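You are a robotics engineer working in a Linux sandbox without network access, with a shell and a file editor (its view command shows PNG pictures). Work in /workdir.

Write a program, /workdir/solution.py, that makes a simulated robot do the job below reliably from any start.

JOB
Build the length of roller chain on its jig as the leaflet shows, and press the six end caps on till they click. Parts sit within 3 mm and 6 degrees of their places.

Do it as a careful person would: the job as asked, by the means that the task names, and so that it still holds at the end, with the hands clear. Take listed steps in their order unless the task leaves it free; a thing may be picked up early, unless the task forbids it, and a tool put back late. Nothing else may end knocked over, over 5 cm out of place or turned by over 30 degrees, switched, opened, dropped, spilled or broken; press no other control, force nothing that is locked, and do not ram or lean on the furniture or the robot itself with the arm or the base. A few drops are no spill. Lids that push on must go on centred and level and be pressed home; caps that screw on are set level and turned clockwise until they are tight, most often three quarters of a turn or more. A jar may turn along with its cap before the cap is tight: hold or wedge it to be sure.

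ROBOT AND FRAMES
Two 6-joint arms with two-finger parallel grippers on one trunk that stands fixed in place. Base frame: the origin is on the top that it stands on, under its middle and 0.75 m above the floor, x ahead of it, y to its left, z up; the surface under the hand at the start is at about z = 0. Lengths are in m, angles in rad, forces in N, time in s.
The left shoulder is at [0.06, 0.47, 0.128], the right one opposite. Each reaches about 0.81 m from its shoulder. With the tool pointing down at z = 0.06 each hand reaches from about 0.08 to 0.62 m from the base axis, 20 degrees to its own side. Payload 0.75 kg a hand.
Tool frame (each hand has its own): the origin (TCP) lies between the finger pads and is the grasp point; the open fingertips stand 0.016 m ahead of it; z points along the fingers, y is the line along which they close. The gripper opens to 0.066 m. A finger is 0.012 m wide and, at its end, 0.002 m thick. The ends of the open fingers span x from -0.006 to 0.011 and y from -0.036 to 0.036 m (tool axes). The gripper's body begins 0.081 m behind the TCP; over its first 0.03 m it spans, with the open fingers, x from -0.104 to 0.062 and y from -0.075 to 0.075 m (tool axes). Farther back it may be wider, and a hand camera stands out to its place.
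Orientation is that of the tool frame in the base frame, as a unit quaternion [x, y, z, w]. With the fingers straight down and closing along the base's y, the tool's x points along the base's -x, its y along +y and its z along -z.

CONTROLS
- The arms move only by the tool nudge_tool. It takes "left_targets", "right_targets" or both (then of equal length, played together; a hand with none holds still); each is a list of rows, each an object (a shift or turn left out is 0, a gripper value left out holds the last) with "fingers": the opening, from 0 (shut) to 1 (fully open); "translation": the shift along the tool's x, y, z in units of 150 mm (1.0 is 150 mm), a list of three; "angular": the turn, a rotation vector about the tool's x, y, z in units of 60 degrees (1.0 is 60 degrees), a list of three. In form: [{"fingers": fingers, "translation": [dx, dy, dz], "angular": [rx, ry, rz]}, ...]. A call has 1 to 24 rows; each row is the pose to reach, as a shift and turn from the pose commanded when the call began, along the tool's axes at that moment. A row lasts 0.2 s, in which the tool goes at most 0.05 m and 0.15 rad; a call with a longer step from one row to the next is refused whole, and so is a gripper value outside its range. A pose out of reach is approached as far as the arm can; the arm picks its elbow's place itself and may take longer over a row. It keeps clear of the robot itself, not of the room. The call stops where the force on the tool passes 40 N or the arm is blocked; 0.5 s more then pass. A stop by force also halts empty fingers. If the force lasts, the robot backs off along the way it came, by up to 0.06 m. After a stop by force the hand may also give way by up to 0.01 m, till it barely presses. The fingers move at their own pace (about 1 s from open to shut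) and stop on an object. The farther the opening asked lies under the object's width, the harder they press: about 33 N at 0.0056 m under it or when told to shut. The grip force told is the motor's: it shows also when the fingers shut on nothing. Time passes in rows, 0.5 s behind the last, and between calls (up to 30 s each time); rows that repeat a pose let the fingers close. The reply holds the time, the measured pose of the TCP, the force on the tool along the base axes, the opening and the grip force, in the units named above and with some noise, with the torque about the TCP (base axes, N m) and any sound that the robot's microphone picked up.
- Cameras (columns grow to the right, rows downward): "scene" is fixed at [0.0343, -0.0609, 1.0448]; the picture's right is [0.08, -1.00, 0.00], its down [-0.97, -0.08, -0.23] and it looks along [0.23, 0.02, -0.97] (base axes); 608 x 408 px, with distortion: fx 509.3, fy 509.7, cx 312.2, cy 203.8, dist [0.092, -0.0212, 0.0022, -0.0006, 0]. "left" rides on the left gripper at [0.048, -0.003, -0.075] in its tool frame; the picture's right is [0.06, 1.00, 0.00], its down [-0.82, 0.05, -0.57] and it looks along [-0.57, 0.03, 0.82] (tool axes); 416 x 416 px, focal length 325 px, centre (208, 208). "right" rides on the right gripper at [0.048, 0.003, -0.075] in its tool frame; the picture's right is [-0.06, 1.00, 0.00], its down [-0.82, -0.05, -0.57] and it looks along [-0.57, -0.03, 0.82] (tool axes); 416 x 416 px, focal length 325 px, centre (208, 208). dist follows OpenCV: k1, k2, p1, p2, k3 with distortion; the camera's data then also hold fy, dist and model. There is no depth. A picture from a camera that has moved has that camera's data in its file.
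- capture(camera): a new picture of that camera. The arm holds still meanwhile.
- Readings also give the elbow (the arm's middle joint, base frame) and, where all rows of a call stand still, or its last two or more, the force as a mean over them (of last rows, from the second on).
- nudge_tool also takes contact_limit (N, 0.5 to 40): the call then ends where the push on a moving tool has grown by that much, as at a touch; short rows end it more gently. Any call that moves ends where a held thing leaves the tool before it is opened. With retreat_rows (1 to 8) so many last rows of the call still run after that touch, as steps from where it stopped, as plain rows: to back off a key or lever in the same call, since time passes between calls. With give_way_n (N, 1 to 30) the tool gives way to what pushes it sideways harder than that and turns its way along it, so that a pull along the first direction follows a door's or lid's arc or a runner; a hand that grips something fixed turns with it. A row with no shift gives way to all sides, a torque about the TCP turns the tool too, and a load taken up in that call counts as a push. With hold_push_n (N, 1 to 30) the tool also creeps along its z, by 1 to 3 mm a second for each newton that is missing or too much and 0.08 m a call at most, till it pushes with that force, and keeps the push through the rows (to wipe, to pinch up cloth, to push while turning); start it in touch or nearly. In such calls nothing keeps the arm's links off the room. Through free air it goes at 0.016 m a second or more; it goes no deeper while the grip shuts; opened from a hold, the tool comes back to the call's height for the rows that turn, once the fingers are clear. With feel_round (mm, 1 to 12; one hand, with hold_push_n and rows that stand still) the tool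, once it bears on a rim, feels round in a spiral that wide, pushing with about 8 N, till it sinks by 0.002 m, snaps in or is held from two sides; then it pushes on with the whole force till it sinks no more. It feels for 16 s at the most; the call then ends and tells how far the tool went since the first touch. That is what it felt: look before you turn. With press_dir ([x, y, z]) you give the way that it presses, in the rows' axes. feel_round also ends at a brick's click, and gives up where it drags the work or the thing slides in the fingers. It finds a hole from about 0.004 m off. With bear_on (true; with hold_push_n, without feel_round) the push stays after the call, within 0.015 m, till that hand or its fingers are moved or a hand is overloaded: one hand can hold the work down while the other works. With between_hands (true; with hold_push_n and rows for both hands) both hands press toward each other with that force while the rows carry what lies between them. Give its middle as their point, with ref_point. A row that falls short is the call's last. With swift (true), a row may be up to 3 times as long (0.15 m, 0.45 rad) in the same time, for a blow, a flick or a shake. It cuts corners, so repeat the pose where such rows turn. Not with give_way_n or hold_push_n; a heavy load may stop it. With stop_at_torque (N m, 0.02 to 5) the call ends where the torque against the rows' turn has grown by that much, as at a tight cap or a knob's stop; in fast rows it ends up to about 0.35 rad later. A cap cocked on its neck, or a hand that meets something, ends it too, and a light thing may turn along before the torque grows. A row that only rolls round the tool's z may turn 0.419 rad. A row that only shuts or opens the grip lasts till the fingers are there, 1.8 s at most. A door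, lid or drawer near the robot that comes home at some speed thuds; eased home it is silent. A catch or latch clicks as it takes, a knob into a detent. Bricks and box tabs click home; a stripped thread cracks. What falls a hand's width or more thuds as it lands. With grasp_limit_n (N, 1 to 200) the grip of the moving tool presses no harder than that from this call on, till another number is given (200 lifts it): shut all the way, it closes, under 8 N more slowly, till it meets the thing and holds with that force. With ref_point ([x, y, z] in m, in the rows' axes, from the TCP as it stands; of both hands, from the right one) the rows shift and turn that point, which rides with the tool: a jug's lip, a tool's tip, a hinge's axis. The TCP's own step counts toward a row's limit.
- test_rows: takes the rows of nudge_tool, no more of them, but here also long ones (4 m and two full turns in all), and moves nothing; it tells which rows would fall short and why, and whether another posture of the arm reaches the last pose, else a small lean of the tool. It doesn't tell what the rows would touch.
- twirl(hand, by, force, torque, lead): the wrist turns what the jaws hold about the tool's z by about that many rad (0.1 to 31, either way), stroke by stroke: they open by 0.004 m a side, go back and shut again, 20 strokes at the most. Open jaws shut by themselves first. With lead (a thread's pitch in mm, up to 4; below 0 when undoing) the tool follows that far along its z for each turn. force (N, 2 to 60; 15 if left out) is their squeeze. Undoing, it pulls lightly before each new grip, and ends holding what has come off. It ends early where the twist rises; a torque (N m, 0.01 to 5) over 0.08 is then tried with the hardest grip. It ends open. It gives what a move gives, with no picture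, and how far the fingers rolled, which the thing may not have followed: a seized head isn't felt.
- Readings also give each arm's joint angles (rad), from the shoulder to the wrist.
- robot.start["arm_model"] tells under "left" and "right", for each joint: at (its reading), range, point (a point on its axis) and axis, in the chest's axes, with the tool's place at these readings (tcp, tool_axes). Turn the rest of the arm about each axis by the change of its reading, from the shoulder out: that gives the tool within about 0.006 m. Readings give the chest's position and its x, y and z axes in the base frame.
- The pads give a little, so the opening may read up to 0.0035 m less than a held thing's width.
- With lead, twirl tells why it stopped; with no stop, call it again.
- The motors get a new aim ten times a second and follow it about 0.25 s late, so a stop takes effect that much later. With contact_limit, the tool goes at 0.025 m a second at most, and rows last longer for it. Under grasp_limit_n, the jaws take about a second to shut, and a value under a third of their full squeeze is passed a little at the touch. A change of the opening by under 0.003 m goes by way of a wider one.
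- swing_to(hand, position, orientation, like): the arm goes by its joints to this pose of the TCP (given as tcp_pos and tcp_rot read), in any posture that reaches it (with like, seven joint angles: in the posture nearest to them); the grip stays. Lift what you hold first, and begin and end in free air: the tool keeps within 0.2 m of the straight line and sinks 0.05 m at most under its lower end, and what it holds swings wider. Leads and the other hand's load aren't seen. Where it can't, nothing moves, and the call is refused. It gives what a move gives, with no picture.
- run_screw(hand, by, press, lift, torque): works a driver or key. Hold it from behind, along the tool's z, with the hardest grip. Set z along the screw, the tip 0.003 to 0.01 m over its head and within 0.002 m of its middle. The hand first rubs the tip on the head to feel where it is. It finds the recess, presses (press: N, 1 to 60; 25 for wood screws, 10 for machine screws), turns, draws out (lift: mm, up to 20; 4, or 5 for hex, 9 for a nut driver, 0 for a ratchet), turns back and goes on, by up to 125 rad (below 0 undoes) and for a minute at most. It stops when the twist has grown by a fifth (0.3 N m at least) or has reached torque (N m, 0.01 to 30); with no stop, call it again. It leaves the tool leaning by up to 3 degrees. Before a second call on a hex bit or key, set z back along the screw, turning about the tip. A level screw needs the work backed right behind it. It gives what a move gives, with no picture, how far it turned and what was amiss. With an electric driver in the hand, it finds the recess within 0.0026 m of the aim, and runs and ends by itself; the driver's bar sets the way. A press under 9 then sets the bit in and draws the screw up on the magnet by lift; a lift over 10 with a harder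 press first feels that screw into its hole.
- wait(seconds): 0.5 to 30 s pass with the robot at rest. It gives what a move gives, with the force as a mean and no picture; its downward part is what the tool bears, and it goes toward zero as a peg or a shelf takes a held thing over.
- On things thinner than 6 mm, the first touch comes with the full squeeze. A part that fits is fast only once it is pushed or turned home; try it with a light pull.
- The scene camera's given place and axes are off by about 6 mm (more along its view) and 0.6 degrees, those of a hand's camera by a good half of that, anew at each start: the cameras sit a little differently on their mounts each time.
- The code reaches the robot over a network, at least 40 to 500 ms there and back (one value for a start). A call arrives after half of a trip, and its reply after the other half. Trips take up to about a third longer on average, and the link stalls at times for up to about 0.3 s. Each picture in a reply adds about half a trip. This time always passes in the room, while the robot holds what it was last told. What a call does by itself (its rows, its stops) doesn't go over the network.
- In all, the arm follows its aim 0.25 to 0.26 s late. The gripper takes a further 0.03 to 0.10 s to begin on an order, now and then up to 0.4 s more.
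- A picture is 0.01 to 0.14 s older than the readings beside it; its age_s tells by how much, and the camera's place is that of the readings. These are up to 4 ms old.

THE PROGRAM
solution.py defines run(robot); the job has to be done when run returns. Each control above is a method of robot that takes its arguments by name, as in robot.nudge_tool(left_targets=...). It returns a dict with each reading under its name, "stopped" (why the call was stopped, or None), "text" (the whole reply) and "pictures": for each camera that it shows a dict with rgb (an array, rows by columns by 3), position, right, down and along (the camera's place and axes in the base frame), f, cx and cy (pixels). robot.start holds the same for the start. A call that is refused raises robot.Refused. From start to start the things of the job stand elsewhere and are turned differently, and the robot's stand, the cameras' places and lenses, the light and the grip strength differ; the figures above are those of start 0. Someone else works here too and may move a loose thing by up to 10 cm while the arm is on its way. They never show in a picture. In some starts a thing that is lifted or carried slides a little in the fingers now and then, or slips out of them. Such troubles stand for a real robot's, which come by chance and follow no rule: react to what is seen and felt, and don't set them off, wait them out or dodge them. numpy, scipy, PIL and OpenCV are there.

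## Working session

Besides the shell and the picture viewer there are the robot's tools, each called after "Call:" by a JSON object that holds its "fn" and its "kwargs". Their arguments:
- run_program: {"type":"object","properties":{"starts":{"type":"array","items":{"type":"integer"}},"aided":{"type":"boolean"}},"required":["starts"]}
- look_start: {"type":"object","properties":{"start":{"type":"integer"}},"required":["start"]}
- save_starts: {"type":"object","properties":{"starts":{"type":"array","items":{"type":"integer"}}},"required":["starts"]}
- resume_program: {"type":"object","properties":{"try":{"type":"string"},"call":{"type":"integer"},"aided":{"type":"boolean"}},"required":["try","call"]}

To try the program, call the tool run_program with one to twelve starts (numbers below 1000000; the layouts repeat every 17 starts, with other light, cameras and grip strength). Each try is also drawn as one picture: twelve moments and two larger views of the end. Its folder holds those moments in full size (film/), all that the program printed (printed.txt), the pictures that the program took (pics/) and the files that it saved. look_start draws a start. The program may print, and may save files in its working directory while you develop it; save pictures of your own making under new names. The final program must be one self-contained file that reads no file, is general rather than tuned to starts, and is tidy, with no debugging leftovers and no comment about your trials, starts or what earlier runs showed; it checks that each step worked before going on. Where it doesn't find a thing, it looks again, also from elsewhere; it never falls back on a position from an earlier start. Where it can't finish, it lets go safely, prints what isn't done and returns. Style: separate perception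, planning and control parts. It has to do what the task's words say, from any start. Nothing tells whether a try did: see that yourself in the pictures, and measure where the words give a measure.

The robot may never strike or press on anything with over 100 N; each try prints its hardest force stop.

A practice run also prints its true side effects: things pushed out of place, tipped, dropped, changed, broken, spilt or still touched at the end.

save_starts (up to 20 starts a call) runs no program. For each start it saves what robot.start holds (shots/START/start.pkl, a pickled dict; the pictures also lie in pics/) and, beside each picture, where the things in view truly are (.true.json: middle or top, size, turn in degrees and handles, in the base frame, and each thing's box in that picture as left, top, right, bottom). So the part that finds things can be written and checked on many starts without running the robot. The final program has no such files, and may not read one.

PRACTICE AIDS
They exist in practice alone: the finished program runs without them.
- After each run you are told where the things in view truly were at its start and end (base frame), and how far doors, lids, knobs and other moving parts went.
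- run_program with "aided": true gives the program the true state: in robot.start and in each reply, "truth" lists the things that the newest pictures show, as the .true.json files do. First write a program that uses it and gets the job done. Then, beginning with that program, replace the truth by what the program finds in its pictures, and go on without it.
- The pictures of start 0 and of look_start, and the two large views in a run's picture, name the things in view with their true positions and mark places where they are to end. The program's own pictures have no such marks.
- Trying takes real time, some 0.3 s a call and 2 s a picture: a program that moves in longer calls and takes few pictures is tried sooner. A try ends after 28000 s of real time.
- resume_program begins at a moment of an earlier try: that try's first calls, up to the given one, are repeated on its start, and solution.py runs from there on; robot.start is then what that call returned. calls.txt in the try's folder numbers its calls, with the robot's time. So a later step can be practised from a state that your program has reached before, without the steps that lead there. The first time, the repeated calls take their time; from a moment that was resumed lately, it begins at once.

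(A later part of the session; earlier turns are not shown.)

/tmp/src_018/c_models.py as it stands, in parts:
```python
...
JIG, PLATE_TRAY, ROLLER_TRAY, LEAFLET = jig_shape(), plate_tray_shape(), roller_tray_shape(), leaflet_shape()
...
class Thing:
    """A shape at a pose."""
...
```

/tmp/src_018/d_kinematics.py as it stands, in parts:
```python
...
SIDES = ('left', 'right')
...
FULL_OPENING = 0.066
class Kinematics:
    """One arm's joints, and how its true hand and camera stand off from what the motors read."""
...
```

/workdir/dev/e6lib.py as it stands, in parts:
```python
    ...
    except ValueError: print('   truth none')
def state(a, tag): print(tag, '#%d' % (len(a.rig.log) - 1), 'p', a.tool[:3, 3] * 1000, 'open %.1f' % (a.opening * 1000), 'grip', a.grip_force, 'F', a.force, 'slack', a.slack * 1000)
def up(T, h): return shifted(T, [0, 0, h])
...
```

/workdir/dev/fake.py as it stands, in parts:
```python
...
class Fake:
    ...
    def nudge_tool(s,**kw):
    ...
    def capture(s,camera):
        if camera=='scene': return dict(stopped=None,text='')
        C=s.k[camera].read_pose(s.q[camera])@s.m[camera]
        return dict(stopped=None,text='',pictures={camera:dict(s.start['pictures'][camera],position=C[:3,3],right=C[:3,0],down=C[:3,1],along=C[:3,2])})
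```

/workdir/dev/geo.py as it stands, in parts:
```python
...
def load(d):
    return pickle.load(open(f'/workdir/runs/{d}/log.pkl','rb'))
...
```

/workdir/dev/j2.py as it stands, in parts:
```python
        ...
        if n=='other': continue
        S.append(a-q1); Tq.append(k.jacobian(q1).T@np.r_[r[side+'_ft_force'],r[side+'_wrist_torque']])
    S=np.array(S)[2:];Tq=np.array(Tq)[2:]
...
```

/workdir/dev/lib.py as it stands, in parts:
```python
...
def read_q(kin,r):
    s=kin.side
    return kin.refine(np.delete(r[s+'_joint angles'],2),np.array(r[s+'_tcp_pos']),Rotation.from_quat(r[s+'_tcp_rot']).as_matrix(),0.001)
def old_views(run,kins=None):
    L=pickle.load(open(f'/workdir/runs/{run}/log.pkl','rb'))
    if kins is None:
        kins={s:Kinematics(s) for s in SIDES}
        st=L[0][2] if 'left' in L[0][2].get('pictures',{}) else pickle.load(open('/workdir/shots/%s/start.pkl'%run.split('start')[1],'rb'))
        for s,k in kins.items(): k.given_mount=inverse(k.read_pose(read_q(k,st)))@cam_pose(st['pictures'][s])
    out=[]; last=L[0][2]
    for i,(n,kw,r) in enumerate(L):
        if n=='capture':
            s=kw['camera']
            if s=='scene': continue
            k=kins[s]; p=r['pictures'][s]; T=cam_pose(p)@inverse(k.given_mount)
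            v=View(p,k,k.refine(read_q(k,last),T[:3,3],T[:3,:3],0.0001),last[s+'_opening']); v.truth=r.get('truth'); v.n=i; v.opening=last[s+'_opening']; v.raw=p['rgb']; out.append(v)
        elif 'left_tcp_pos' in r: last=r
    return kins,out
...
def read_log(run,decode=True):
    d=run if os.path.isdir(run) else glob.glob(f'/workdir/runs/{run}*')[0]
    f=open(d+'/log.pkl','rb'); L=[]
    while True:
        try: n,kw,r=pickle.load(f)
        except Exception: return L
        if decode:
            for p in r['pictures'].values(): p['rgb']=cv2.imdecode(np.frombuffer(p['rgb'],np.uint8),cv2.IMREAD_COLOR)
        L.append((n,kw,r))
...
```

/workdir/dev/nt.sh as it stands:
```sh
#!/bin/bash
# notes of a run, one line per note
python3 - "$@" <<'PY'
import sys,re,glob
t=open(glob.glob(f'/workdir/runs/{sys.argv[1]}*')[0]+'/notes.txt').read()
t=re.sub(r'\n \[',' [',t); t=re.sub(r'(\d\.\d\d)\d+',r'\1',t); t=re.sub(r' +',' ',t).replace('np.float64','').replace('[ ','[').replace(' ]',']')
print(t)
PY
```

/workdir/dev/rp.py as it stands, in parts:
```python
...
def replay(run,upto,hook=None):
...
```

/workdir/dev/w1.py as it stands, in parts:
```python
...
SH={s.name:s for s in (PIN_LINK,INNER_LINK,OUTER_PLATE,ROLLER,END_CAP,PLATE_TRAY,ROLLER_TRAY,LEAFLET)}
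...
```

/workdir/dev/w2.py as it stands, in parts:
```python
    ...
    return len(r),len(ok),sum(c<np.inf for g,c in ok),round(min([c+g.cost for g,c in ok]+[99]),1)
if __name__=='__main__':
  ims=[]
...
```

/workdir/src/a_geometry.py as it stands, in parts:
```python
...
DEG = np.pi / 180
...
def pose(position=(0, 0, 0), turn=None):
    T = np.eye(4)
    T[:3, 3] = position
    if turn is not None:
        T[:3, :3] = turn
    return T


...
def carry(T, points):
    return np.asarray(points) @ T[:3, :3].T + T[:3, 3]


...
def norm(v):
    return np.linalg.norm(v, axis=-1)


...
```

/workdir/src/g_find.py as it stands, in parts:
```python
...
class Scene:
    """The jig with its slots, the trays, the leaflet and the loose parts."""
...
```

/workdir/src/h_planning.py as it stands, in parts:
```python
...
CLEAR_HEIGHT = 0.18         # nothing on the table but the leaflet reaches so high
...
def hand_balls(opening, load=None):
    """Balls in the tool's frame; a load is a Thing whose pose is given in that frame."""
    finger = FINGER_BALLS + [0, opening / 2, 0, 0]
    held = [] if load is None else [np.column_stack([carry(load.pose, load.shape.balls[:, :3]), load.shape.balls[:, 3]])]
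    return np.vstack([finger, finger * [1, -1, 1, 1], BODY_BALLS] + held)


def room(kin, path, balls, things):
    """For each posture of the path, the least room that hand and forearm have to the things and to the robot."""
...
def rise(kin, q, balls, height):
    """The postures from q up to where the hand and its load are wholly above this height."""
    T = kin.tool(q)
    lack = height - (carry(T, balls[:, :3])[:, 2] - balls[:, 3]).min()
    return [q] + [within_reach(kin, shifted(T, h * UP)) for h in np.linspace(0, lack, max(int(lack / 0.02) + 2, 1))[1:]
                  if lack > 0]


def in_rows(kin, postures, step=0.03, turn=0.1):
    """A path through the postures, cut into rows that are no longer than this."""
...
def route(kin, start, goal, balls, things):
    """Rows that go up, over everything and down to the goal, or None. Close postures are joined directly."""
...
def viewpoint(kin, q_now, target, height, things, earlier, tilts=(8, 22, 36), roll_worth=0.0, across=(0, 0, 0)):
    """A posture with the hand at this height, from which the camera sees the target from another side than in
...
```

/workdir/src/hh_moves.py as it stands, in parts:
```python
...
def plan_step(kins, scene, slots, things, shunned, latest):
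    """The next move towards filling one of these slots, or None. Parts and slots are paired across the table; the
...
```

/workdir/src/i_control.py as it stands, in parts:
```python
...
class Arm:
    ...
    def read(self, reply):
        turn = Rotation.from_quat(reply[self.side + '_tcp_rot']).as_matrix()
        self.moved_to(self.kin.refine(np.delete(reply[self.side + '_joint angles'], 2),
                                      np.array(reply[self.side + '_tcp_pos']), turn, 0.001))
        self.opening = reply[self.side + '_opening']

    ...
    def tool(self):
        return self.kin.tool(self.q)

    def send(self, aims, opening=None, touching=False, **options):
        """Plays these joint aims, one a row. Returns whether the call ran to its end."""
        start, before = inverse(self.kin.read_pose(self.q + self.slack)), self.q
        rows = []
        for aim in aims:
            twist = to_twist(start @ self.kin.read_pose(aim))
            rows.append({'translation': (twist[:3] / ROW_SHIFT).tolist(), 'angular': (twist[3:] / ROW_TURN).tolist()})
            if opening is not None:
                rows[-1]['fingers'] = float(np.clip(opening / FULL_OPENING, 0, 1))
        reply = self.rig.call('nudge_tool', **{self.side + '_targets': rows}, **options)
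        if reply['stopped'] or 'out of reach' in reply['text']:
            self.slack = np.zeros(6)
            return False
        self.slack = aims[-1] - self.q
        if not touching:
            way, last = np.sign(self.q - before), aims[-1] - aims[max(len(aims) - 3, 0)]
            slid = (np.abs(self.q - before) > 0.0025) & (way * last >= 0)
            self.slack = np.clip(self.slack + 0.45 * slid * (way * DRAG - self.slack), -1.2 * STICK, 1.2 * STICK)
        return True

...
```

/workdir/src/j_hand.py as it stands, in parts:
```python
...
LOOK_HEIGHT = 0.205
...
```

Call:
{"fn": "run_program", "kwargs": {"starts": [119,121,122,124,126,127,128,129,130,133], "aided": true}}

```text
start 119: the program ran to its end; ended at 2072 s after 864 calls; force stops 0; side effects: none; picture: runs/019_start119/film.png
truly, at the start (base frame, m): pin link middle [0.425, 0.288, 0.073], turned -9.0 degrees; outer plate middle [0.132, 0.271, 0.025], turned -78.0 degrees; pin link middle [0.433, 0.144, 0.073], turned 50.0 degrees; outer plate middle [0.146, 0.202, 0.025], turned -78.0 degrees; pin link middle [0.374, -0.101, 0.073], turned 12.0 degrees; outer plate middle [0.161, 0.134, 0.025], turned -78.0 degrees; inner link middle [0.216, 0.083, 0.008], turned 177.0 degrees; inner link middle [0.323, -0.176, 0.007], turned -31.0 degrees; conveyor roller middle [0.273, -0.332, 0.07], turned -75.0 degrees; conveyor roller middle [0.29, -0.395, 0.07], turned -75.0 degrees; conveyor roller middle [0.307, -0.457, 0.07], turned -75.0 degrees; conveyor roller middle [0.331, -0.316, 0.07], turned -75.0 degrees; conveyor roller middle [0.348, -0.379, 0.07], turned -75.0 degrees; conveyor roller middle [0.365, -0.442, 0.07], turned -75.0 degrees; end cap middle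 [0.175, -0.358, 0.023], turned -75.0 degrees; end cap middle [0.192, -0.421, 0.023], turned -75.0 degrees
truly, at the end (base frame, m): pin link middle [0.26, -0.037, 0.084], turned 90.0 degrees; outer plate middle [0.132, 0.271, 0.025], turned -78.0 degrees; pin link middle [0.26, -0.1, 0.084], turned -90.0 degrees; outer plate middle [0.146, 0.202, 0.025], turned -78.0 degrees; pin link middle [0.26, -0.163, 0.084], turned -90.0 degrees; outer plate middle [0.161, 0.134, 0.025], turned -78.0 degrees; inner link middle [0.213, 0.084, 0.008], turned 172.0 degrees; inner link middle [0.26, -0.131, 0.029], turned -90.0 degrees; conveyor roller middle [0.273, -0.332, 0.07], turned -75.0 degrees; conveyor roller middle [0.29, -0.395, 0.07], turned -75.0 degrees; conveyor roller middle [0.307, -0.457, 0.07], turned -75.0 degrees; conveyor roller middle [0.331, -0.316, 0.07], turned -75.0 degrees; conveyor roller middle [0.348, -0.379, 0.07], turned -75.0 degrees; conveyor roller middle [0.365, -0.442, 0.07], turned -75.0 degrees; end cap middle [0.175, -0.358, 0.023], turned -75.0 degrees; end cap middle [0.192, -0.421, 0.023], turned -75.0 degrees
Setback: something has moved: pin link
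Setback: something has moved: pin link
Setback: the fingers did not close on the inner link
Setback: no inner link is found within reach
Setback: no inner link is found within reach
Not done: inner link 1, outer plate 1, outer plate 2, outer plate 3, roller 1, roller 2, roller 3, roller 4, roller 5, roller 6, end cap 1, end cap 2, end cap 3, end cap 4, end cap 5, end cap 6
calls 864 real 2002 cpu 539

start 121: the program ran to its end; ended at 2128 s after 997 calls; force stops 0; side effects: none; picture: runs/019_start121/film.png
truly, at the start (base frame, m): pin link middle [0.502, 0.122, 0.006], turned 71.0 degrees; outer plate middle [0.241, 0.233, 0.025], turned -89.0 degrees; pin link middle [0.35, -0.1, 0.073], turned 19.0 degrees; outer plate middle [0.241, 0.163, 0.025], turned -89.0 degrees; pin link middle [0.16, 0.291, 0.073], turned 51.0 degrees; outer plate middle [0.242, 0.093, 0.025], turned -89.0 degrees; inner link middle [0.368, 0.327, 0.007], turned -13.0 degrees; inner link middle [0.148, -0.099, 0.007], turned 170.0 degrees; conveyor roller middle [0.338, -0.359, 0.07], turned -108.0 degrees; conveyor roller middle [0.317, -0.42, 0.07], turned -108.0 degrees; conveyor roller middle [0.296, -0.482, 0.07], turned -108.0 degrees; conveyor roller middle [0.395, -0.378, 0.07], turned -108.0 degrees; conveyor roller middle [0.374, -0.439, 0.07], turned -108.0 degrees; conveyor roller middle [0.353, -0.501, 0.07], turned -108.0 degrees; end cap middle [0.22, -0.388, 0.023], turned -108.0 degrees; end cap middle [0.2, -0.45, 0.023], turned -108.0 degrees
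truly, at the end (base frame, m): pin link middle [0.26, -0.1, 0.084], turned 90.0 degrees; outer plate middle [0.26, -0.036, 0.037], turned 90.0 degrees; pin link middle [0.26, -0.164, 0.084], turned -90.0 degrees; outer plate middle [0.26, -0.1, 0.037], turned 90.0 degrees; pin link middle [0.26, -0.036, 0.084], turned -90.0 degrees; inner link middle [0.26, -0.068, 0.029], turned 90.0 degrees; inner link middle [0.26, -0.132, 0.029], turned -90.0 degrees; conveyor roller middle [0.26, -0.02, 0.092], turned 76.0 degrees; conveyor roller middle [0.26, -0.084, 0.092], turned 74.0 degrees; conveyor roller middle [0.26, -0.147, 0.092], turned 115.0 degrees; conveyor roller middle [0.26, -0.052, 0.092], turned 71.0 degrees; conveyor roller middle [0.261, -0.115, 0.092], turned 49.0 degrees; conveyor roller middle [0.26, -0.179, 0.092], turned -112.0 degrees; end cap middle [0.26, -0.02, 0.154], turned -31.0 degrees; end cap middle [0.26, -0.084, 0.154], turned 49.0 degrees; end cap middle [0.26, -0.148, 0.154], turned 142.0 degrees
The chain is built.
calls 997 real 2087 cpu 253

start 122: the program ran to its end; ended at 2850 s after 1374 calls; force stops 1, the hardest at 48 N; side effects: none; picture: runs/019_start122/film.png
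truly, at the start (base frame, m): pin link middle [0.425, 0.119, 0.073], turned -102.0 degrees; outer plate middle [0.206, 0.273, 0.025], turned -82.0 degrees; pin link middle [0.106, 0.31, 0.073], turned -20.0 degrees; outer plate middle [0.217, 0.204, 0.025], turned -82.0 degrees; pin link middle [0.127, -0.093, 0.073], turned -119.0 degrees; outer plate middle [0.227, 0.135, 0.025], turned -82.0 degrees; inner link middle [0.168, 0.213, 0.007], turned -67.0 degrees; inner link middle [0.39, -0.174, 0.007], turned -60.0 degrees; conveyor roller middle [0.313, -0.333, 0.07], turned -82.0 degrees; conveyor roller middle [0.323, -0.398, 0.07], turned -82.0 degrees; conveyor roller middle [0.332, -0.462, 0.07], turned -82.0 degrees; conveyor roller middle [0.373, -0.325, 0.07], turned -82.0 degrees; conveyor roller middle [0.382, -0.389, 0.07], turned -82.0 degrees; conveyor roller middle [0.392, -0.453, 0.07], turned -82.0 degrees; end cap middle [0.212, -0.348, 0.023], turned -82.0 degrees; end cap middle [0.222, -0.412, 0.023], turned -82.0 degrees
truly, at the end (base frame, m): pin link middle [0.26, -0.1, 0.084], turned -90.0 degrees; outer plate middle [0.26, -0.037, 0.037], turned 90.0 degrees; pin link middle [0.26, -0.036, 0.084], turned -90.0 degrees; outer plate middle [0.26, -0.1, 0.037], turned 90.0 degrees; pin link middle [0.26, -0.164, 0.084], turned 90.0 degrees; outer plate middle [0.26, -0.163, 0.037], turned -90.0 degrees; inner link middle [0.26, -0.068, 0.029], turned -90.0 degrees; inner link middle [0.26, -0.132, 0.029], turned -90.0 degrees; conveyor roller middle [0.26, -0.052, 0.092], turned -112.0 degrees; conveyor roller middle [0.26, -0.116, 0.092], turned -165.0 degrees; conveyor roller middle [0.26, -0.18, 0.092], turned -14.0 degrees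; conveyor roller middle [0.261, -0.021, 0.092], turned 39.0 degrees; conveyor roller middle [0.26, -0.084, 0.092], turned 38.0 degrees; conveyor roller middle [0.26, -0.148, 0.092], turned 101.0 degrees; end cap middle [0.26, -0.052, 0.154], turned 124.0 degrees; end cap middle [0.26, -0.116, 0.154], turned -134.0 degrees
Setback: something has moved: pin link
Setback: the pin link is not where it was
Setback: the pin link is not where it was
The chain is built.
calls 1374 real 2897 cpu 481

start 124: the program ran to its end; ended at 2129 s after 969 calls; force stops 0; side effects: none; picture: runs/019_start124/film.png
truly, at the start (base frame, m): pin link middle [0.382, 0.288, 0.073], turned -89.0 degrees; outer plate middle [0.207, 0.227, 0.025], turned -95.0 degrees; pin link middle [0.391, -0.038, 0.073], turned 57.0 degrees; outer plate middle [0.201, 0.157, 0.025], turned -95.0 degrees; pin link middle [0.096, 0.067, 0.073], turned -100.0 degrees; outer plate middle [0.195, 0.088, 0.025], turned -95.0 degrees; inner link middle [0.292, 0.326, 0.007], turned 78.0 degrees; inner link middle [0.163, 0.278, 0.007], turned 117.0 degrees; conveyor roller middle [0.295, -0.282, 0.07], turned -92.0 degrees; conveyor roller middle [0.292, -0.347, 0.07], turned -92.0 degrees; conveyor roller middle [0.29, -0.412, 0.07], turned -92.0 degrees; conveyor roller middle [0.355, -0.284, 0.07], turned -92.0 degrees; conveyor roller middle [0.352, -0.349, 0.07], turned -92.0 degrees; conveyor roller middle [0.35, -0.414, 0.07], turned -92.0 degrees; end cap middle [0.205, -0.229, 0.007], turned 50.0 degrees; end cap middle [0.191, -0.343, 0.023], turned -92.0 degrees
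truly, at the end (base frame, m): pin link middle [0.26, -0.036, 0.084], turned -90.0 degrees; outer plate middle [0.26, -0.036, 0.037], turned 90.0 degrees; pin link middle [0.26, -0.164, 0.084], turned 90.0 degrees; outer plate middle [0.26, -0.1, 0.037], turned 90.0 degrees; pin link middle [0.26, -0.1, 0.084], turned 90.0 degrees; outer plate middle [0.26, -0.163, 0.037], turned -90.0 degrees; inner link middle [0.26, -0.068, 0.029], turned -90.0 degrees; inner link middle [0.26, -0.132, 0.029], turned 90.0 degrees; conveyor roller middle [0.26, -0.02, 0.092], turned -82.0 degrees; conveyor roller middle [0.26, -0.084, 0.092], turned 22.0 degrees; conveyor roller middle [0.26, -0.148, 0.092], turned -71.0 degrees; conveyor roller middle [0.26, -0.052, 0.092], turned 39.0 degrees; conveyor roller middle [0.26, -0.116, 0.092], turned -52.0 degrees; conveyor roller middle [0.26, -0.179, 0.092], turned 87.0 degrees; end cap middle [0.26, -0.02, 0.154], turned 50.0 degrees; end cap middle [0.26, -0.084, 0.154], turned 43.0 degrees
The chain is built.
calls 969 real 1995 cpu 161

start 126: the program ran to its end; ended at 1910 s after 929 calls; force stops 0; side effects: none; picture: runs/019_start126/film.png
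truly, at the start (base frame, m): pin link middle [0.295, 0.124, 0.073], turned 126.0 degrees; outer plate middle [0.161, 0.362, 0.025], turned -77.0 degrees; pin link middle [0.397, 0.005, 0.073], turned -59.0 degrees; outer plate middle [0.177, 0.293, 0.025], turned -77.0 degrees; pin link middle [0.389, 0.163, 0.073], turned 57.0 degrees; outer plate middle [0.193, 0.225, 0.025], turned -77.0 degrees; inner link middle [0.399, 0.289, 0.007], turned -143.0 degrees; inner link middle [0.226, 0.371, 0.023], turned -136.0 degrees; conveyor roller middle [0.277, -0.226, 0.07], turned -92.0 degrees; conveyor roller middle [0.275, -0.291, 0.07], turned -92.0 degrees; conveyor roller middle [0.273, -0.356, 0.07], turned -92.0 degrees; conveyor roller middle [0.337, -0.228, 0.07], turned -92.0 degrees; conveyor roller middle [0.335, -0.293, 0.07], turned -92.0 degrees; conveyor roller middle [0.333, -0.358, 0.07], turned -92.0 degrees; end cap middle [0.175, -0.223, 0.023], turned -92.0 degrees; end cap middle [0.173, -0.288, 0.023], turned -92.0 degrees
truly, at the end (base frame, m): pin link middle [0.26, 0.0, 0.084], turned -90.0 degrees; outer plate middle [0.26, 0.064, 0.037], turned 90.0 degrees; pin link middle [0.26, -0.063, 0.084], turned -90.0 degrees; outer plate middle [0.26, 0.0, 0.037], turned 90.0 degrees; pin link middle [0.26, 0.064, 0.084], turned 90.0 degrees; outer plate middle [0.26, -0.063, 0.037], turned -90.0 degrees; inner link middle [0.26, -0.032, 0.029], turned 89.0 degrees; inner link middle [0.26, 0.032, 0.029], turned -90.0 degrees; conveyor roller middle [0.26, 0.079, 0.092], turned 37.0 degrees; conveyor roller middle [0.26, 0.016, 0.092], turned 136.0 degrees; conveyor roller middle [0.26, -0.047, 0.092], turned 82.0 degrees; conveyor roller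 middle [0.26, 0.048, 0.092], turned 41.0 degrees; conveyor roller middle [0.26, -0.015, 0.092], turned -91.0 degrees; conveyor roller middle [0.261, -0.079, 0.092], turned 65.0 degrees; end cap middle [0.26, 0.08, 0.154], turned -40.0 degrees; end cap middle [0.26, 0.016, 0.154], turned -155.0 degrees
The chain is built.
calls 929 real 1859 cpu 139

start 127: the program ran to its end; ended at 2129 s after 798 calls; force stops 0; side effects: none; picture: runs/019_start127/film.png
truly, at the start (base frame, m): pin link middle [0.187, 0.262, 0.073], turned 42.0 degrees; outer plate middle [0.216, 0.493, 0.025], turned -88.0 degrees; pin link middle [0.231, 0.48, 0.031], turned -83.0 degrees; outer plate middle [0.224, 0.422, 0.025], turned -88.0 degrees; pin link middle [0.153, 0.148, 0.073], turned 53.0 degrees; outer plate middle [0.226, 0.352, 0.025], turned -88.0 degrees; inner link middle [0.407, 0.206, 0.007], turned 120.0 degrees; conveyor roller middle [0.219, -0.122, 0.07], turned -100.0 degrees; conveyor roller middle [0.207, -0.186, 0.07], turned -100.0 degrees; conveyor roller middle [0.196, -0.25, 0.07], turned -100.0 degrees; conveyor roller middle [0.278, -0.133, 0.07], turned -100.0 degrees; conveyor roller middle [0.266, -0.197, 0.07], turned -100.0 degrees; conveyor roller middle [0.255, -0.261, 0.07], turned -100.0 degrees; end cap middle [0.119, -0.104, 0.023], turned -100.0 degrees; end cap middle [0.107, -0.168, 0.023], turned -100.0 degrees; end cap middle [0.095, -0.232, 0.023], turned -100.0 degrees
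truly, at the end (base frame, m): pin link middle [0.26, 0.1, 0.084], turned -90.0 degrees; outer plate middle [0.216, 0.493, 0.025], turned -88.0 degrees; pin link middle [0.231, 0.48, 0.031], turned -83.0 degrees; outer plate middle [0.224, 0.422, 0.025], turned -88.0 degrees; pin link middle [0.26, 0.036, 0.084], turned 90.0 degrees; outer plate middle [0.226, 0.352, 0.025], turned -88.0 degrees; inner link middle [0.407, 0.206, 0.007], turned 120.0 degrees; conveyor roller middle [0.219, -0.122, 0.07], turned -100.0 degrees; conveyor roller middle [0.207, -0.186, 0.07], turned -100.0 degrees; conveyor roller middle [0.196, -0.25, 0.07], turned -100.0 degrees; conveyor roller middle [0.278, -0.133, 0.07], turned -100.0 degrees; conveyor roller middle [0.266, -0.197, 0.07], turned -100.0 degrees; conveyor roller middle [0.255, -0.261, 0.07], turned -100.0 degrees; end cap middle [0.119, -0.104, 0.023], turned -100.0 degrees; end cap middle [0.107, -0.168, 0.023], turned -100.0 degrees; end cap middle [0.095, -0.232, 0.023], turned -100.0 degrees
Setback: something has moved: pin link
Setback: no pin link is found within reach
Setback: no pin link is found within reach
Setback: no pin link is found within reach
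Setback: no pin link is found within reach
Not done: pin link 1, inner link 1, inner link 2, outer plate 1, outer plate 2, outer plate 3, roller 1, roller 2, roller 3, roller 4, roller 5, roller 6, end cap 1, end cap 2, end cap 3, end cap 4, end cap 5, end cap 6
calls 798 real 2630 cpu 1166

start 128: the program ran to its end; ended at 1892 s after 999 calls; force stops 0; side effects: none; picture: runs/019_start128/film.png
truly, at the start (base frame, m): pin link middle [0.195, 0.077, 0.073], turned 118.0 degrees; outer plate middle [0.224, 0.403, 0.025], turned -95.0 degrees; pin link middle [0.35, -0.01, 0.073], turned -9.0 degrees; outer plate middle [0.218, 0.333, 0.025], turned -95.0 degrees; pin link middle [0.423, 0.33, 0.073], turned 104.0 degrees; outer plate middle [0.211, 0.263, 0.025], turned -95.0 degrees; inner link middle [0.133, 0.368, 0.007], turned 175.0 degrees; inner link middle [0.361, 0.407, 0.023], turned -44.0 degrees; conveyor roller middle [0.282, -0.208, 0.07], turned -89.0 degrees; conveyor roller middle [0.284, -0.273, 0.07], turned -89.0 degrees; conveyor roller middle [0.286, -0.338, 0.07], turned -89.0 degrees; conveyor roller middle [0.342, -0.207, 0.07], turned -89.0 degrees; conveyor roller middle [0.344, -0.272, 0.07], turned -89.0 degrees; conveyor roller middle [0.346, -0.336, 0.07], turned -89.0 degrees; end cap middle [0.18, -0.211, 0.023], turned -89.0 degrees; end cap middle [0.182, -0.276, 0.023], turned -89.0 degrees
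truly, at the end (base frame, m): pin link middle [0.26, 0.0, 0.084], turned 90.0 degrees; outer plate middle [0.26, 0.064, 0.037], turned 90.0 degrees; pin link middle [0.26, -0.063, 0.084], turned 90.0 degrees; outer plate middle [0.26, 0.0, 0.037], turned 90.0 degrees; pin link middle [0.26, 0.064, 0.084], turned 90.0 degrees; outer plate middle [0.26, -0.063, 0.037], turned 90.0 degrees; inner link middle [0.26, -0.031, 0.029], turned -90.0 degrees; inner link middle [0.26, 0.032, 0.029], turned -91.0 degrees; conveyor roller middle [0.26, 0.048, 0.092], turned 147.0 degrees; conveyor roller middle [0.26, -0.015, 0.092], turned -136.0 degrees; conveyor roller middle [0.26, -0.079, 0.092], turned -110.0 degrees; conveyor roller middle [0.26, 0.08, 0.092], turned -113.0 degrees; conveyor roller middle [0.26, 0.016, 0.092], turned -23.0 degrees; conveyor roller middle [0.26, -0.047, 0.092], turned -52.0 degrees; end cap middle [0.26, 0.048, 0.154], turned -133.0 degrees; end cap middle [0.26, -0.016, 0.154], turned -65.0 degrees
The chain is built.
calls 999 real 1867 cpu 140

start 129: the program ran to its end; ended at 1634 s after 770 calls; force stops 0; side effects: none; picture: runs/019_start129/film.png
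truly, at the start (base frame, m): pin link middle [0.38, 0.145, 0.073], turned -80.0 degrees; pin link middle [0.357, 0.01, 0.073], turned 84.0 degrees; pin link middle [0.397, 0.409, 0.073], turned -178.0 degrees; outer plate middle [0.2, 0.283, 0.025], turned -92.0 degrees; inner link middle [0.115, 0.301, 0.007], turned -21.0 degrees; inner link middle [0.192, 0.026, 0.007], turned 85.0 degrees; conveyor roller middle [0.26, -0.17, 0.07], turned -87.0 degrees; conveyor roller middle [0.264, -0.234, 0.07], turned -87.0 degrees; conveyor roller middle [0.267, -0.299, 0.07], turned -87.0 degrees; conveyor roller middle [0.32, -0.166, 0.07], turned -87.0 degrees; conveyor roller middle [0.323, -0.231, 0.07], turned -87.0 degrees; conveyor roller middle [0.327, -0.296, 0.07], turned -87.0 degrees; end cap middle [0.158, -0.176, 0.023], turned -87.0 degrees; end cap middle [0.162, -0.241, 0.023], turned -87.0 degrees; end cap middle [0.166, -0.305, 0.023], turned -87.0 degrees; end cap middle [0.205, -0.173, 0.023], turned -87.0 degrees
truly, at the end (base frame, m): pin link middle [0.26, 0.05, 0.084], turned 90.0 degrees; outer plate middle [0.26, 0.114, 0.037], turned 90.0 degrees; pin link middle [0.26, -0.014, 0.084], turned -89.0 degrees; outer plate middle [0.26, 0.05, 0.037], turned -90.0 degrees; pin link middle [0.26, 0.114, 0.084], turned -90.0 degrees; outer plate middle [0.26, -0.014, 0.037], turned -90.0 degrees; inner link middle [0.26, 0.082, 0.029], turned -90.0 degrees; inner link middle [0.26, 0.018, 0.029], turned 90.0 degrees; conveyor roller middle [0.26, -0.17, 0.07], turned -87.0 degrees; conveyor roller middle [0.264, -0.234, 0.07], turned -87.0 degrees; conveyor roller middle [0.267, -0.299, 0.07], turned -87.0 degrees; conveyor roller middle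 [0.32, -0.166, 0.07], turned -87.0 degrees; conveyor roller middle [0.323, -0.231, 0.07], turned -87.0 degrees; conveyor roller middle [0.327, -0.296, 0.07], turned -87.0 degrees; end cap middle [0.158, -0.176, 0.023], turned -87.0 degrees; end cap middle [0.162, -0.241, 0.023], turned -87.0 degrees
Setback: the pin link lies badly in the fingers
Setback: the roller is not where it was
Setback: the roller is not where it was
Setback: the roller is not where it was
Setback: the roller is not where it was
Not done: roller 1, roller 2, roller 3, roller 4, roller 5, roller 6, end cap 1, end cap 2, end cap 3, end cap 4, end cap 5, end cap 6
calls 770 real 1373 cpu 167

start 130: the program ran to its end; ended at 2119 s after 1078 calls; force stops 0; side effects: none; picture: runs/019_start130/film.png
truly, at the start (base frame, m): pin link middle [0.408, 0.088, 0.073], turned 99.0 degrees; pin link middle [0.078, 0.299, 0.073], turned -71.0 degrees; pin link middle [0.344, 0.093, 0.073], turned -7.0 degrees; outer plate middle [0.217, 0.21, 0.025], turned -90.0 degrees; inner link middle [0.389, 0.218, 0.014], turned 169.0 degrees; inner link middle [0.374, 0.436, 0.007], turned -177.0 degrees; conveyor roller middle [0.315, -0.241, 0.07], turned -93.0 degrees; conveyor roller middle [0.311, -0.306, 0.07], turned -93.0 degrees; conveyor roller middle [0.308, -0.371, 0.07], turned -93.0 degrees; conveyor roller middle [0.375, -0.244, 0.07], turned -93.0 degrees; conveyor roller middle [0.371, -0.309, 0.07], turned -93.0 degrees; conveyor roller middle [0.368, -0.374, 0.07], turned -93.0 degrees; end cap middle [0.227, -0.148, 0.007], turned -134.0 degrees; end cap middle [0.21, -0.301, 0.023], turned -93.0 degrees; end cap middle [0.206, -0.366, 0.023], turned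 -93.0 degrees; end cap middle [0.26, -0.239, 0.023], turned -93.0 degrees
truly, at the end (base frame, m): pin link middle [0.26, -0.063, 0.084], turned 90.0 degrees; outer plate middle [0.26, 0.064, 0.037], turned -90.0 degrees; pin link middle [0.26, 0.064, 0.084], turned 90.0 degrees; outer plate middle [0.26, 0.0, 0.037], turned -90.0 degrees; pin link middle [0.26, 0.0, 0.084], turned 90.0 degrees; outer plate middle [0.26, -0.063, 0.037], turned -90.0 degrees; inner link middle [0.26, -0.031, 0.029], turned 90.0 degrees; inner link middle [0.26, 0.032, 0.029], turned -90.0 degrees; conveyor roller middle [0.26, 0.079, 0.092], turned 33.0 degrees; conveyor roller middle [0.26, 0.016, 0.092], turned -93.0 degrees; conveyor roller middle [0.26, -0.048, 0.092], turned 97.0 degrees; conveyor roller middle [0.26, 0.048, 0.092], turned 74.0 degrees; conveyor roller middle [0.26, -0.015, 0.092], turned -125.0 degrees; conveyor roller middle [0.261, -0.079, 0.092], turned -147.0 degrees; end cap middle [0.26, 0.08, 0.154], turned -178.0 degrees; end cap middle [0.26, 0.016, 0.154], turned 48.0 degrees
Setback: no free way
Setback: the roller lies badly in the fingers
The chain is built.
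calls 1078 real 2064 cpu 196

start 133: the program ran to its end; ended at 1671 s after 737 calls; force stops 0; side effects: none; picture: runs/019_start133/film.png
truly, at the start (base frame, m): pin link middle [0.141, 0.291, 0.073], turned 30.0 degrees; outer plate middle [0.217, 0.45, 0.025], turned -90.0 degrees; pin link middle [0.383, 0.129, 0.073], turned 78.0 degrees; outer plate middle [0.217, 0.38, 0.025], turned -90.0 degrees; pin link middle [0.144, 0.209, 0.073], turned -116.0 degrees; outer plate middle [0.217, 0.31, 0.025], turned -90.0 degrees; inner link middle [0.219, 0.528, 0.007], turned -78.0 degrees; inner link middle [0.319, 0.531, 0.007], turned 133.0 degrees; conveyor roller middle [0.312, -0.151, 0.07], turned -85.0 degrees; conveyor roller middle [0.317, -0.215, 0.07], turned -85.0 degrees; conveyor roller middle [0.323, -0.28, 0.07], turned -85.0 degrees; conveyor roller middle [0.371, -0.146, 0.07], turned -85.0 degrees; conveyor roller middle [0.377, -0.21, 0.07], turned -85.0 degrees; conveyor roller middle [0.383, -0.275, 0.07], turned -85.0 degrees; end cap middle [0.21, -0.159, 0.023], turned -85.0 degrees; end cap middle [0.216, -0.224, 0.023], turned -85.0 degrees
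truly, at the end (base frame, m): pin link middle [0.26, 0.163, 0.084], turned 90.0 degrees; outer plate middle [0.26, 0.163, 0.037], turned 90.0 degrees; pin link middle [0.26, 0.037, 0.084], turned 90.0 degrees; outer plate middle [0.26, 0.1, 0.037], turned -90.0 degrees; pin link middle [0.26, 0.1, 0.084], turned -90.0 degrees; outer plate middle [0.26, 0.036, 0.037], turned -90.0 degrees; inner link middle [0.26, 0.069, 0.029], turned 90.0 degrees; inner link middle [0.26, 0.132, 0.029], turned -90.0 degrees; conveyor roller middle [0.312, -0.151, 0.07], turned -85.0 degrees; conveyor roller middle [0.317, -0.215, 0.07], turned -85.0 degrees; conveyor roller middle [0.323, -0.28, 0.07], turned -85.0 degrees; conveyor roller middle [0.371, -0.146, 0.07], turned -85.0 degrees; conveyor roller middle [0.377, -0.21, 0.07], turned -85.0 degrees; conveyor roller middle [0.383, -0.275, 0.07], turned -85.0 degrees; end cap middle [0.21, -0.159, 0.023], turned -85.0 degrees; end cap middle [0.216, -0.224, 0.023], turned -85.0 degrees
Setback: the inner link is not where it was
Setback: the roller is not where it was
Setback: the roller is not where it was
Setback: the roller is not where it was
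Setback: the roller is not where it was
Not done: roller 1, roller 2, roller 3, roller 4, roller 5, roller 6, end cap 1, end cap 2, end cap 3, end cap 4, end cap 5, end cap 6
calls 737 real 1373 cpu 165
```

```bash
cd /workdir/dev; for s in 129 133; do echo == $s; ./nt.sh 019_start$s | grep -B3 -A0 SETBACK | cut -c1-150; done
```

```text
== 129
#197 close 0.74 0.74 94 [0. -0. 0.1 0. -0. 0.]
#207 take miss [-0.2 -0.1 3.8] open 36.0
#212 in hand 0.52 [-2.1 0.2 -11.9 -1.6 -6.4 -1.4]
#212 SETBACK the pin link lies badly in the fingers
--
#542 enter [0. 0.] [[2.3 -1.1 -8.9] [2.4 -1.1 -9.3]]
#546 slid 63.88 [-0.8 -0.8 3.3]
#554 seat outer plate 3 0.55 0.55 0.5
#554 SETBACK the roller is not where it was
#624 found [0, 0, 0, 6, 6] 2
#626 SETBACK the roller is not where it was
#696 found [0, 0, 0, 6, 6] 2
#698 SETBACK the roller is not where it was
#767 found [0, 0, 0, 6, 6] 2
#768 SETBACK the roller is not where it was
== 133
#232 side 0.74 [-0.5 0.6 0.9 0.2 0.2 -0.6]
#232 MOVE inner link 1 left 1.6 [317.8 529.8 6.8] slot w 47.4 lean 45 at [0. 0. 7.] deep 13.5
#236 close 0.49 0.02 91 [-0.1 0.1 0.1 0.3 0.1 0.1]
#236 SETBACK the inner link is not where it was
--
#501 enter [0. 0.] [[2. -0.5 -7.3] [2. -0.5 -7.7]]
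#506 slid 65.41 [0.1 0.1 1.3]
#514 seat outer plate 3 0.47 0.47 0.5
#514 SETBACK the roller is not where it was
#588 found [0, 0, 0, 6, 6] 2
#589 SETBACK the roller is not where it was
#661 found [0, 0, 0, 6, 6] 2
#662 SETBACK the roller is not where it was
#734 found [0, 0, 0, 6, 6] 2
#735 SETBACK the roller is not where it was
```

```bash
cd /workdir/dev; for s in 119 127; do echo == $s; ./nt.sh 019_start$s | grep -E "SETBACK|MOVE|found|side|close|take|!!|heard" | cut -c1-150; done
```

```text
== 119
#116 found [3, 1, 3, 6, 6] 2
#149 found [3, 2, 3, 6, 6] 2
#154 side 0.73 [-0.4 0. -0.1 -0. -0. 0.1]
#154 MOVE pin link 1 left 0.1 [427. 286.2 71.8] slot w 37.1 lean 35 at [0. 0. 60.] deep 4.0
#158 close 0.73 0.74 68 [-0. 0. 0.1 0. -0. 0.]
#165 take miss [1.3 0.7 -0.3] open 36.0
#194 side 0.72 [-0.3 0.2 0.7 -0. 0. -0.]
#194 MOVE pin link 2 left 4.2 [434.3 142.7 72.6] [140. 0. 0.] w 37.1 lean 25 at [0. 0. 60.] deep 12.0
#198 close 0.71 0.69 77 [0.1 -0.1 -0.1 -0. -0. 0.1]
#206 take miss [0.3 0.5 -1.4] open 36.0
#224 SETBACK something has moved: pin link
#297 found [1, 2, 3, 6, 6] 2
#328 found [2, 2, 3, 6, 6] 2
#333 side 0.68 [1.2 -0.8 0.2 -0.1 -0.3 0.2]
#333 MOVE pin link 2 left 7.9 [97.7 68.3 3.3] [360. 60. 0.] w 37.1 lean 55 at [0. 0. 60.] deep 14.5
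#336 close 0.69 0.78 99 [-1.6 0.4 -0.1 0.4 -0.3 0.3]
#345 take miss [-2.6 -1.3 0.1] open 35.9
#373 SETBACK something has moved: pin link
#448 found [1, 2, 3, 6, 6] 2
#482 found [2, 2, 3, 6, 6] 2
#488 side 0.7 [0.4 -1.2 -0.3 -0. 0. 0.]
#488 MOVE pin link 2 left 5.9 [351.4 134.7 3.9] [140. 0. 0.] w 37.1 lean 50 at [0. 0. 45.] deep 13.00
#491 close 0.71 0.72 65 [0. 0.6 0.1 0.4 -0. -0.1]
#498 take miss [0.2 -1.3 1.7] open 35.9
#522 side 0.76 [-1.3 -0.5 -0.1 -0.1 0.1 -0.1]
#522 MOVE pin link 2 right 1.0 [138.8 0.3 72.4] slot w 37.1 lean 35 at [0. 0. 60.] deep 12.0
#525 close 0.74 0.69 52 [0.1 -0. 0.1 -0. 0. -0.2]
#530 take miss [0.1 0.6 0.4] open 36.0
#555 side 0.75 [-0.3 -0.4 0.3 0.1 0.1 0.3]
#555 MOVE pin link 3 right 0.2 [375.7 -102. 72.7] slot w 37.1 lean 45 at [0. 0. 45.] deep 4.0
#558 close 0.76 0.8 46 [0.4 -0. 0. -0. -0.2 -0.2]
#563 take miss [0.1 0.7 0.1] open 35.9
#587 side 0.47 [1.8 -1.4 -1. -0. -0.6 -0.1]
#587 MOVE inner link 1 right 1.9 [217.3 82.4 8.4] slot w 47.4 lean 65 at [0. 0. 7.] deep 11.5
#591 close 0.53 0.65 62 [0.3 -0.5 0. 0.2 0.4 -0.1]
#599 take miss [-4.7 7.2 11.4] open 16.8
#600 SETBACK the fingers did not close on the inner link
#675 found [0, 1, 3, 6, 6] 2
#710 found [0, 2, 3, 6, 6] 2
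#715 side 0.86 [0.1 0.2 0.1 0.1 0. 0.1]
#715 MOVE inner link 2 right 2.0 [324.4 -176.5 7.4] slot w 15.7 lean 15 at [0. 0. 7.] deep 11.5
#718 close 0.86 0.85 64 [-0.2 -0.2 0.1 0.2 -0. -0.3]
#723 take miss [0.6 0.4 0.] open 14.8
#749 SETBACK no inner link is found within reach
#823 found [0, 0, 3, 6, 6] 2
#860 found [0, 1, 3, 6, 6] 2
#860 SETBACK no inner link is found within reach
== 127
#112 found [2, 2, 2, 6, 6] 2
#144 found [3, 2, 3, 6, 6] 2
#149 side 0.72 [0.2 0.1 0.5 0.1 0. -0.1]
#149 MOVE pin link 2 left 0.6 [185.2 263.4 73.1] slot w 37.1 lean 25 at [0. 0. 60.] deep 12.0
#153 close 0.73 0.73 83 [0.2 0. 0. 0.1 -0. -0.]
#165 take miss [-0.9 -0.5 0.2] open 36.0
#191 SETBACK something has moved: pin link
#260 found [1, 2, 2, 6, 6] 2
#292 found [1, 2, 2, 6, 6] 2
#334 side 0.77 [-0.2 -0.1 0.1 0. 0.1 -0.2]
#334 MOVE pin link 3 left 0.2 [152. 148.8 72.9] slot w 37.1 lean 45 at [0. 0. 45.] deep 4.0
#338 close 0.74 0.68 59 [0.3 0.1 -0.1 0. -0.1 0.2]
#350 take miss [0.1 -0.1 0.2] open 36.0
#373 SETBACK no pin link is found within reach
#443 found [0, 2, 2, 6, 6] 2
#476 found [0, 2, 2, 6, 6] 2
#510 SETBACK no pin link is found within reach
#583 found [0, 2, 2, 6, 6] 2
#617 found [0, 2, 2, 6, 6] 2
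#652 SETBACK no pin link is found within reach
#725 found [0, 2, 2, 6, 6] 2
#761 found [0, 2, 3, 6, 6] 2
#794 SETBACK no pin link is found within reach
```

```bash
cd /workdir
cd dev; for s in 122 130; do echo == $s; ./nt.sh 019_start$s | grep -B5 -E "SETBACK|!!" | cut -c1-170; done
cat > z1.py <<'EOF'
from rp import *
import pickle
run=sys.argv[1]; upto=int(sys.argv[2])
m,job,V=replay(run,upto)
sc=job.scene
pickle.dump(({k.side:(k.errors,k.given_mount) for k in job.kins},sc.jig.pose,[(t.shape.name,t.pose) for t in sc.trays+[sc.leaflet]],[(t.shape.name,t.pose) for t in sc.loose],[s.filled for s in sc.slots],[h.q for h in job.hands]),open(f'/tmp/state_{run}_{upto}.pkl','wb'))
EOF
(time python z1.py 019_start129 554) > /tmp/z1a.txt 2>&1 &
time python z1.py 019_start119 591; cat /tmp/z1a.txt
```

```text
== 122
#153 side 0.68 [-0.2 -0.3 -0. -0. -0. -0.1]
#153 MOVE pin link 2 left 4.4 [421.9 116.8 72.4] [140. 0. 0.] w 37.1 lean 35 at [0. 0. 60.] deep 4.0
#156 close 0.68 0.7 49 [-0. -0. 0. -0. -0. -0.]
#167 take miss [0.6 0.4 -0.4] open 35.9
#173 in hand 0.68 [0.9 -0.3 -1.2 -1.6 -0.3 -1.4]
#187 SETBACK something has moved: pin link
--
#359 slid 2.10 [-0.3 0.7 1.2]
#367 seat pin link 3 0.69 0.69 0.5
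#371 side 0.5 [-0.8 -0.1 0.9 0.4 -0.4 -0.2]
#371 MOVE pin link 2 right 1.0 [109. 2.7 24.9] slot w 37.1 lean 60 at [0. 0. 45.] deep 13.00
#374 close 0.41 0.19 68 [0.4 1.4 -1.2 0.1 0.4 0.2]
#374 SETBACK the pin link is not where it was
#449 found [0, 2, 3, 6, 6] 2
#485 found [1, 2, 3, 6, 6] 2
#489 side 0.49 [-0.2 -0.1 0. -0.4 0.4 0.]
#489 MOVE pin link 2 right 3.5 [110.4 1.2 26.3] slot w 37.1 lean 60 at [0. 0. 45.] deep 13.00
#492 close 0.42 0.3 67 [0.3 -2. 1. -0.7 -0.3 -0.1]
#492 SETBACK the pin link is not where it was
--
#857 take miss [1.3 -0.2 -1.2] open 14.8
#862 in hand 0.76 [0. -0.2 -0.7 0. -0.6 -0.2]
#870 dip [[1.6 0.4 -6.9] [1.1 0.4 -6.5]]
#871 in hand 0.5 [0.1 -0.2 -1. 0. -0.4 -0.1]
#871 enter [0. 0.] [[1.1 0.2 -6.3] [0.6 0.2 -5.9]]
#879 !! stopped in row 6 (right hand): the force on the tool passed its limit at 48 N (the readings are from after the stop); the commanded pose is now the measured one [
== 130
#3 SETBACK no free way
--
#487 side 0.81 [0.3 -0.2 -0.4 -0. -0.2 4.2]
#487 MOVE roller 1 right 2.4 [313.6 -239.8 70.3] slot w 20.5 lean 35 at [0. 0. 96.] deep 4.0
#491 close 0.81 0.81 36 [0. -0. -0. -0. 0. -0.1]
#498 take miss [-0. 0.1 0.5] open 19.8
#504 in hand 0.83 [2. 0.2 0.5 0.3 13.4 -0.1]
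#504 SETBACK the roller lies badly in the fingers
Setback: something has moved: pin link
Setback: something has moved: pin link
Setback: the pin link lies badly in the fingers
Setback: the roller is not where it was

real	2m8.067s
user	1m57.126s
sys	0m2.709s
real	5m51.533s
user	8m12.569s
sys	0m6.256s
```

```bash
cd /workdir/dev; ls /tmp/state_*; cat >> w1.py <<'EOF'
def load_state(run,upto):
    ks,J,F,Lo,fl,Q=pickle.load(open(f'/tmp/state_{run}_{upto}.pkl','rb'))
    kins=[Kinematics(s) for s in SIDES]
    for k in kins: k.errors,k.given_mount=ks[k.side]
    sc=Scene(Thing(JIG,J)); sc.trays=[Thing(SH[a],T) for a,T in F if a!='leaflet']; sc.leaflet=[Thing(SH[a],T) for a,T in F if a=='leaflet'][0]
    sc.loose=[Thing(SH[a],T) for a,T in Lo]
    for s,f in zip(sc.slots,fl): s.filled=f
    return kins,sc,Q
EOF
cat > z2.py <<'EOF'
from w1 import *
kins,sc,Q=load_state('019_start129',554)
m=plan_step(kins,sc,sc.due,sc.things,[],None); k=m.kin; q0=Q[kins.index(k)]
print(k.side,m.part.middle,m.cost,q0,k.tool(q0)[:3,3],sc.leaflet.pose[:3,3])
b=hand_balls(FULL_OPENING)
for i in range(4):
    q=viewpoint(k,q0,m.part.middle,LOOK_HEIGHT,sc.things,[],tilts=(14,26,38)); print(q,k.tool(q)[:3,3],room(k,[q0,q],b,sc.things),route(k,q0,q,b,sc.things) is None,
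      (carry(k.tool(q),b[:,:3])[:,2]-b[:,3]).min(), len(rise(k,q,b,CLEAR_HEIGHT+0.01)), len(rise(k,q0,b,CLEAR_HEIGHT+0.01)))
p=in_rows(k,[q0,q],0.012,0.06); print(room(k,p,b,sc.things)*1000, np.array([(carry(k.tool(x),b[:,:3])[:,2]-b[:,3]).min() for x in p])*1000)
EOF
python z2.py
```

```text
/tmp/state_019_start119_591.pkl
/tmp/state_019_start129_554.pkl
left [ 0.32 -0.17  0.07] 2.884091703143604 [ 0.88  0.47  1.    0.17  1.66 -1.45] [0.34 0.07 0.2 ] [ 0.47 -0.03  0.01]Traceback (most recent call last):
  File "/workdir/dev/z2.py", line 7, in <module>
    q=viewpoint(k,q0,m.part.middle,LOOK_HEIGHT,sc.things,[],tilts=(14,26,38)); print(q,k.tool(q)[:3,3],room(k,[q0,q],b,sc.things),route(k,q0,q,b,sc.things) is None,
                                                                                       ~~~~~~^^^
  File "/workdir/src/d_kinematics.py", line 51, in tool
    return self.stand() @ self.read_pose(q + self.errors[6:12])
                                         ~~^~~~~~~~~~~~~~~~~~~
TypeError: unsupported operand type(s) for +: 'NoneType' and 'float'
```

```bash
cd /workdir/dev; cat > z3.py <<'EOF'
from lib import *
import re,ast
np.set_printoptions(precision=1)
def run_errors(run):
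    t=open(glob.glob(f'/workdir/runs/{run}*')[0]+'/notes.txt').read(); l=[x for x in t.split('\n') if ' errors {' in x][0]
    d=l[l.index('{'):l.index('}')+1]; return {k:np.array(v) for k,v in ast.literal_eval(d).items()},np.array(ast.literal_eval(l[l.index('}')+2:]))
def trace(run,side,a,b):
    err,J=run_errors(run); L=read_log(run,False); k=Kinematics(side); k.errors=err[side]; R0=None
    for i in range(a,b+1):
        n,kw,r=L[i]
        if n=='capture': print(i,'capture',[(t['centre'],t['yaw'],t['tilt']) for t in r.get('truth') or [] if t['name']==os.environ.get('P','pin link') and norm(np.array(t['centre'])[:2]-T[:2,3])<0.1]); continue
        if side+'_targets' not in kw: continue
        T=k.tool(read_q(k,r)); R0=T[:3,:3] if R0 is None else R0
        print(i,len(kw[side+'_targets']),T[:3,3]*1000,Rotation.from_matrix(T[:3,:3]@R0.T).as_rotvec()/DEG,'open %.1f'%(r[side+'_opening']*1000),r[side+'_ft_force'],r.get('heard') or '',(r['stopped'] or '')[:30])
if __name__=='__main__': trace(sys.argv[1],sys.argv[2],int(sys.argv[3]),int(sys.argv[4]))
EOF
python z3.py 019_start122 left 172 187;  python z3.py 019_start119 left 211 224; ./nt.sh 019_start119 | sed -n '/^#206/,/^#224/p' | cut -c1-120
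```

```text
172 12 [143.4  -0.6  96.6] [0. 0. 0.] open 35.9 [0.5, -1.9, 3.3]  
173 capture [([0.147, 0.001, 0.106], 91.0, 1), ([0.127, -0.093, 0.073], -119.0, 0)]
174 5 [139.8   0.1  74.2] [ 0.7 -0.6 -2.2] open 35.9 [1.0, -0.6, 2.7]  
175 5 [140.8   0.2  67.9] [ 0.5 -0.3 -2.2] open 35.9 [1.0, -0.5, 1.6]  
176 2 [140.7  -1.3  67.9] [ 0.1 -0.3 -1.8] open 35.9 [0.5, -0.3, -0.2]  
177 7 [140.7  -0.9  63.7] [ 0.5  0.1 -1.9] open 35.9 [-3.3, 9.3, 2.8]  
178 2 [140.7  -0.9  63.9] [ 0.5  0.2 -1.9] open 35.9 [-0.1, -0.6, 1.0]  
179 2 [140.7  -1.   63.9] [ 0.5  0.1 -1.9] open 54.9 [0.2, 0.8, 0.4]  
180 14 [141.2  -1.9 203.9] [ 0.9  0.3 -2.2] open 54.9 [-0.8, 1.3, -4.6]  
181 24 [329.9 316.5 293.7] [ 41.8  -6.4 117.1] open 65.9 [8.2, -2.8, 5.9]  
182 11 [288.7 451.9 298.9] [ 54.    1.2 171.6] open 65.9 [6.7, -0.8, 5.5]  
185 capture []
187 capture []
#206 take miss [0.3 0.5 -1.4] open 36.0
#211 in hand 0.78 [-1. -0.4 -0.3 -0.2 -0.4 -0.5]
#224 SETBACK something has moved: pin linkTraceback (most recent call last):
  File "/workdir/dev/z3.py", line 15, in <module>
    if __name__=='__main__': trace(sys.argv[1],sys.argv[2],int(sys.argv[3]),int(sys.argv[4]))
                             ~~~~~^^^^^^^^^^^^^^^^^^^^^^^^^^^^^^^^^^^^^^^^^^^^^^^^^^^^^^^^^^^
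  File "/workdir/dev/z3.py", line 11, in trace
    if n=='capture': print(i,'capture',[(t['centre'],t['yaw'],t['tilt']) for t in r.get('truth') or [] if t['name']==os.environ.get('P','pin link') and norm(np.array(t['centre'])[:2]-T[:2,3])<0.1]); continue
                                                                                                                                                                                       ^
UnboundLocalError: cannot access local variable 'T' where it is not associated with a value
```

```bash
cd /workdir; sed -n '176,182p' runs/019_start122/calls.txt | cut -c1-140; cp solution.py /tmp/solution_019.py; cat > solution.py <<'EOF'
import numpy as np
from scipy.spatial.transform import Rotation
def run(robot):
    def see(tag):
        r=robot.capture(camera='left')
        print(tag,[(t['centre'],t['yaw'],t['tilt']) for t in r['truth'] if t['name']=='pin link' and abs(t['centre'][1])<0.05 and t['centre'][0]<0.2])
    see('held')
    r=robot.nudge_tool(left_targets=[{'fingers':55/66}]*2); see('open')
    robot.wait(seconds=2); see('wait')
    for i in range(4):
        R=Rotation.from_quat(r['left_tcp_rot']).as_matrix()
        r=robot.nudge_tool(left_targets=[{'translation':(R.T@[0,0,0.012*(k+1)]/0.15).tolist()} for k in range(3)]); see('up %.0f'%(r['left_tcp_pos'][2]*1000))
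EOF
```

```text
176 408.5 s nudge_tool
177 410.5 s nudge_tool
178 411.5 s nudge_tool
179 412.6 s nudge_tool
180 416.0 s nudge_tool
181 422.6 s nudge_tool
182 425.3 s nudge_tool
```

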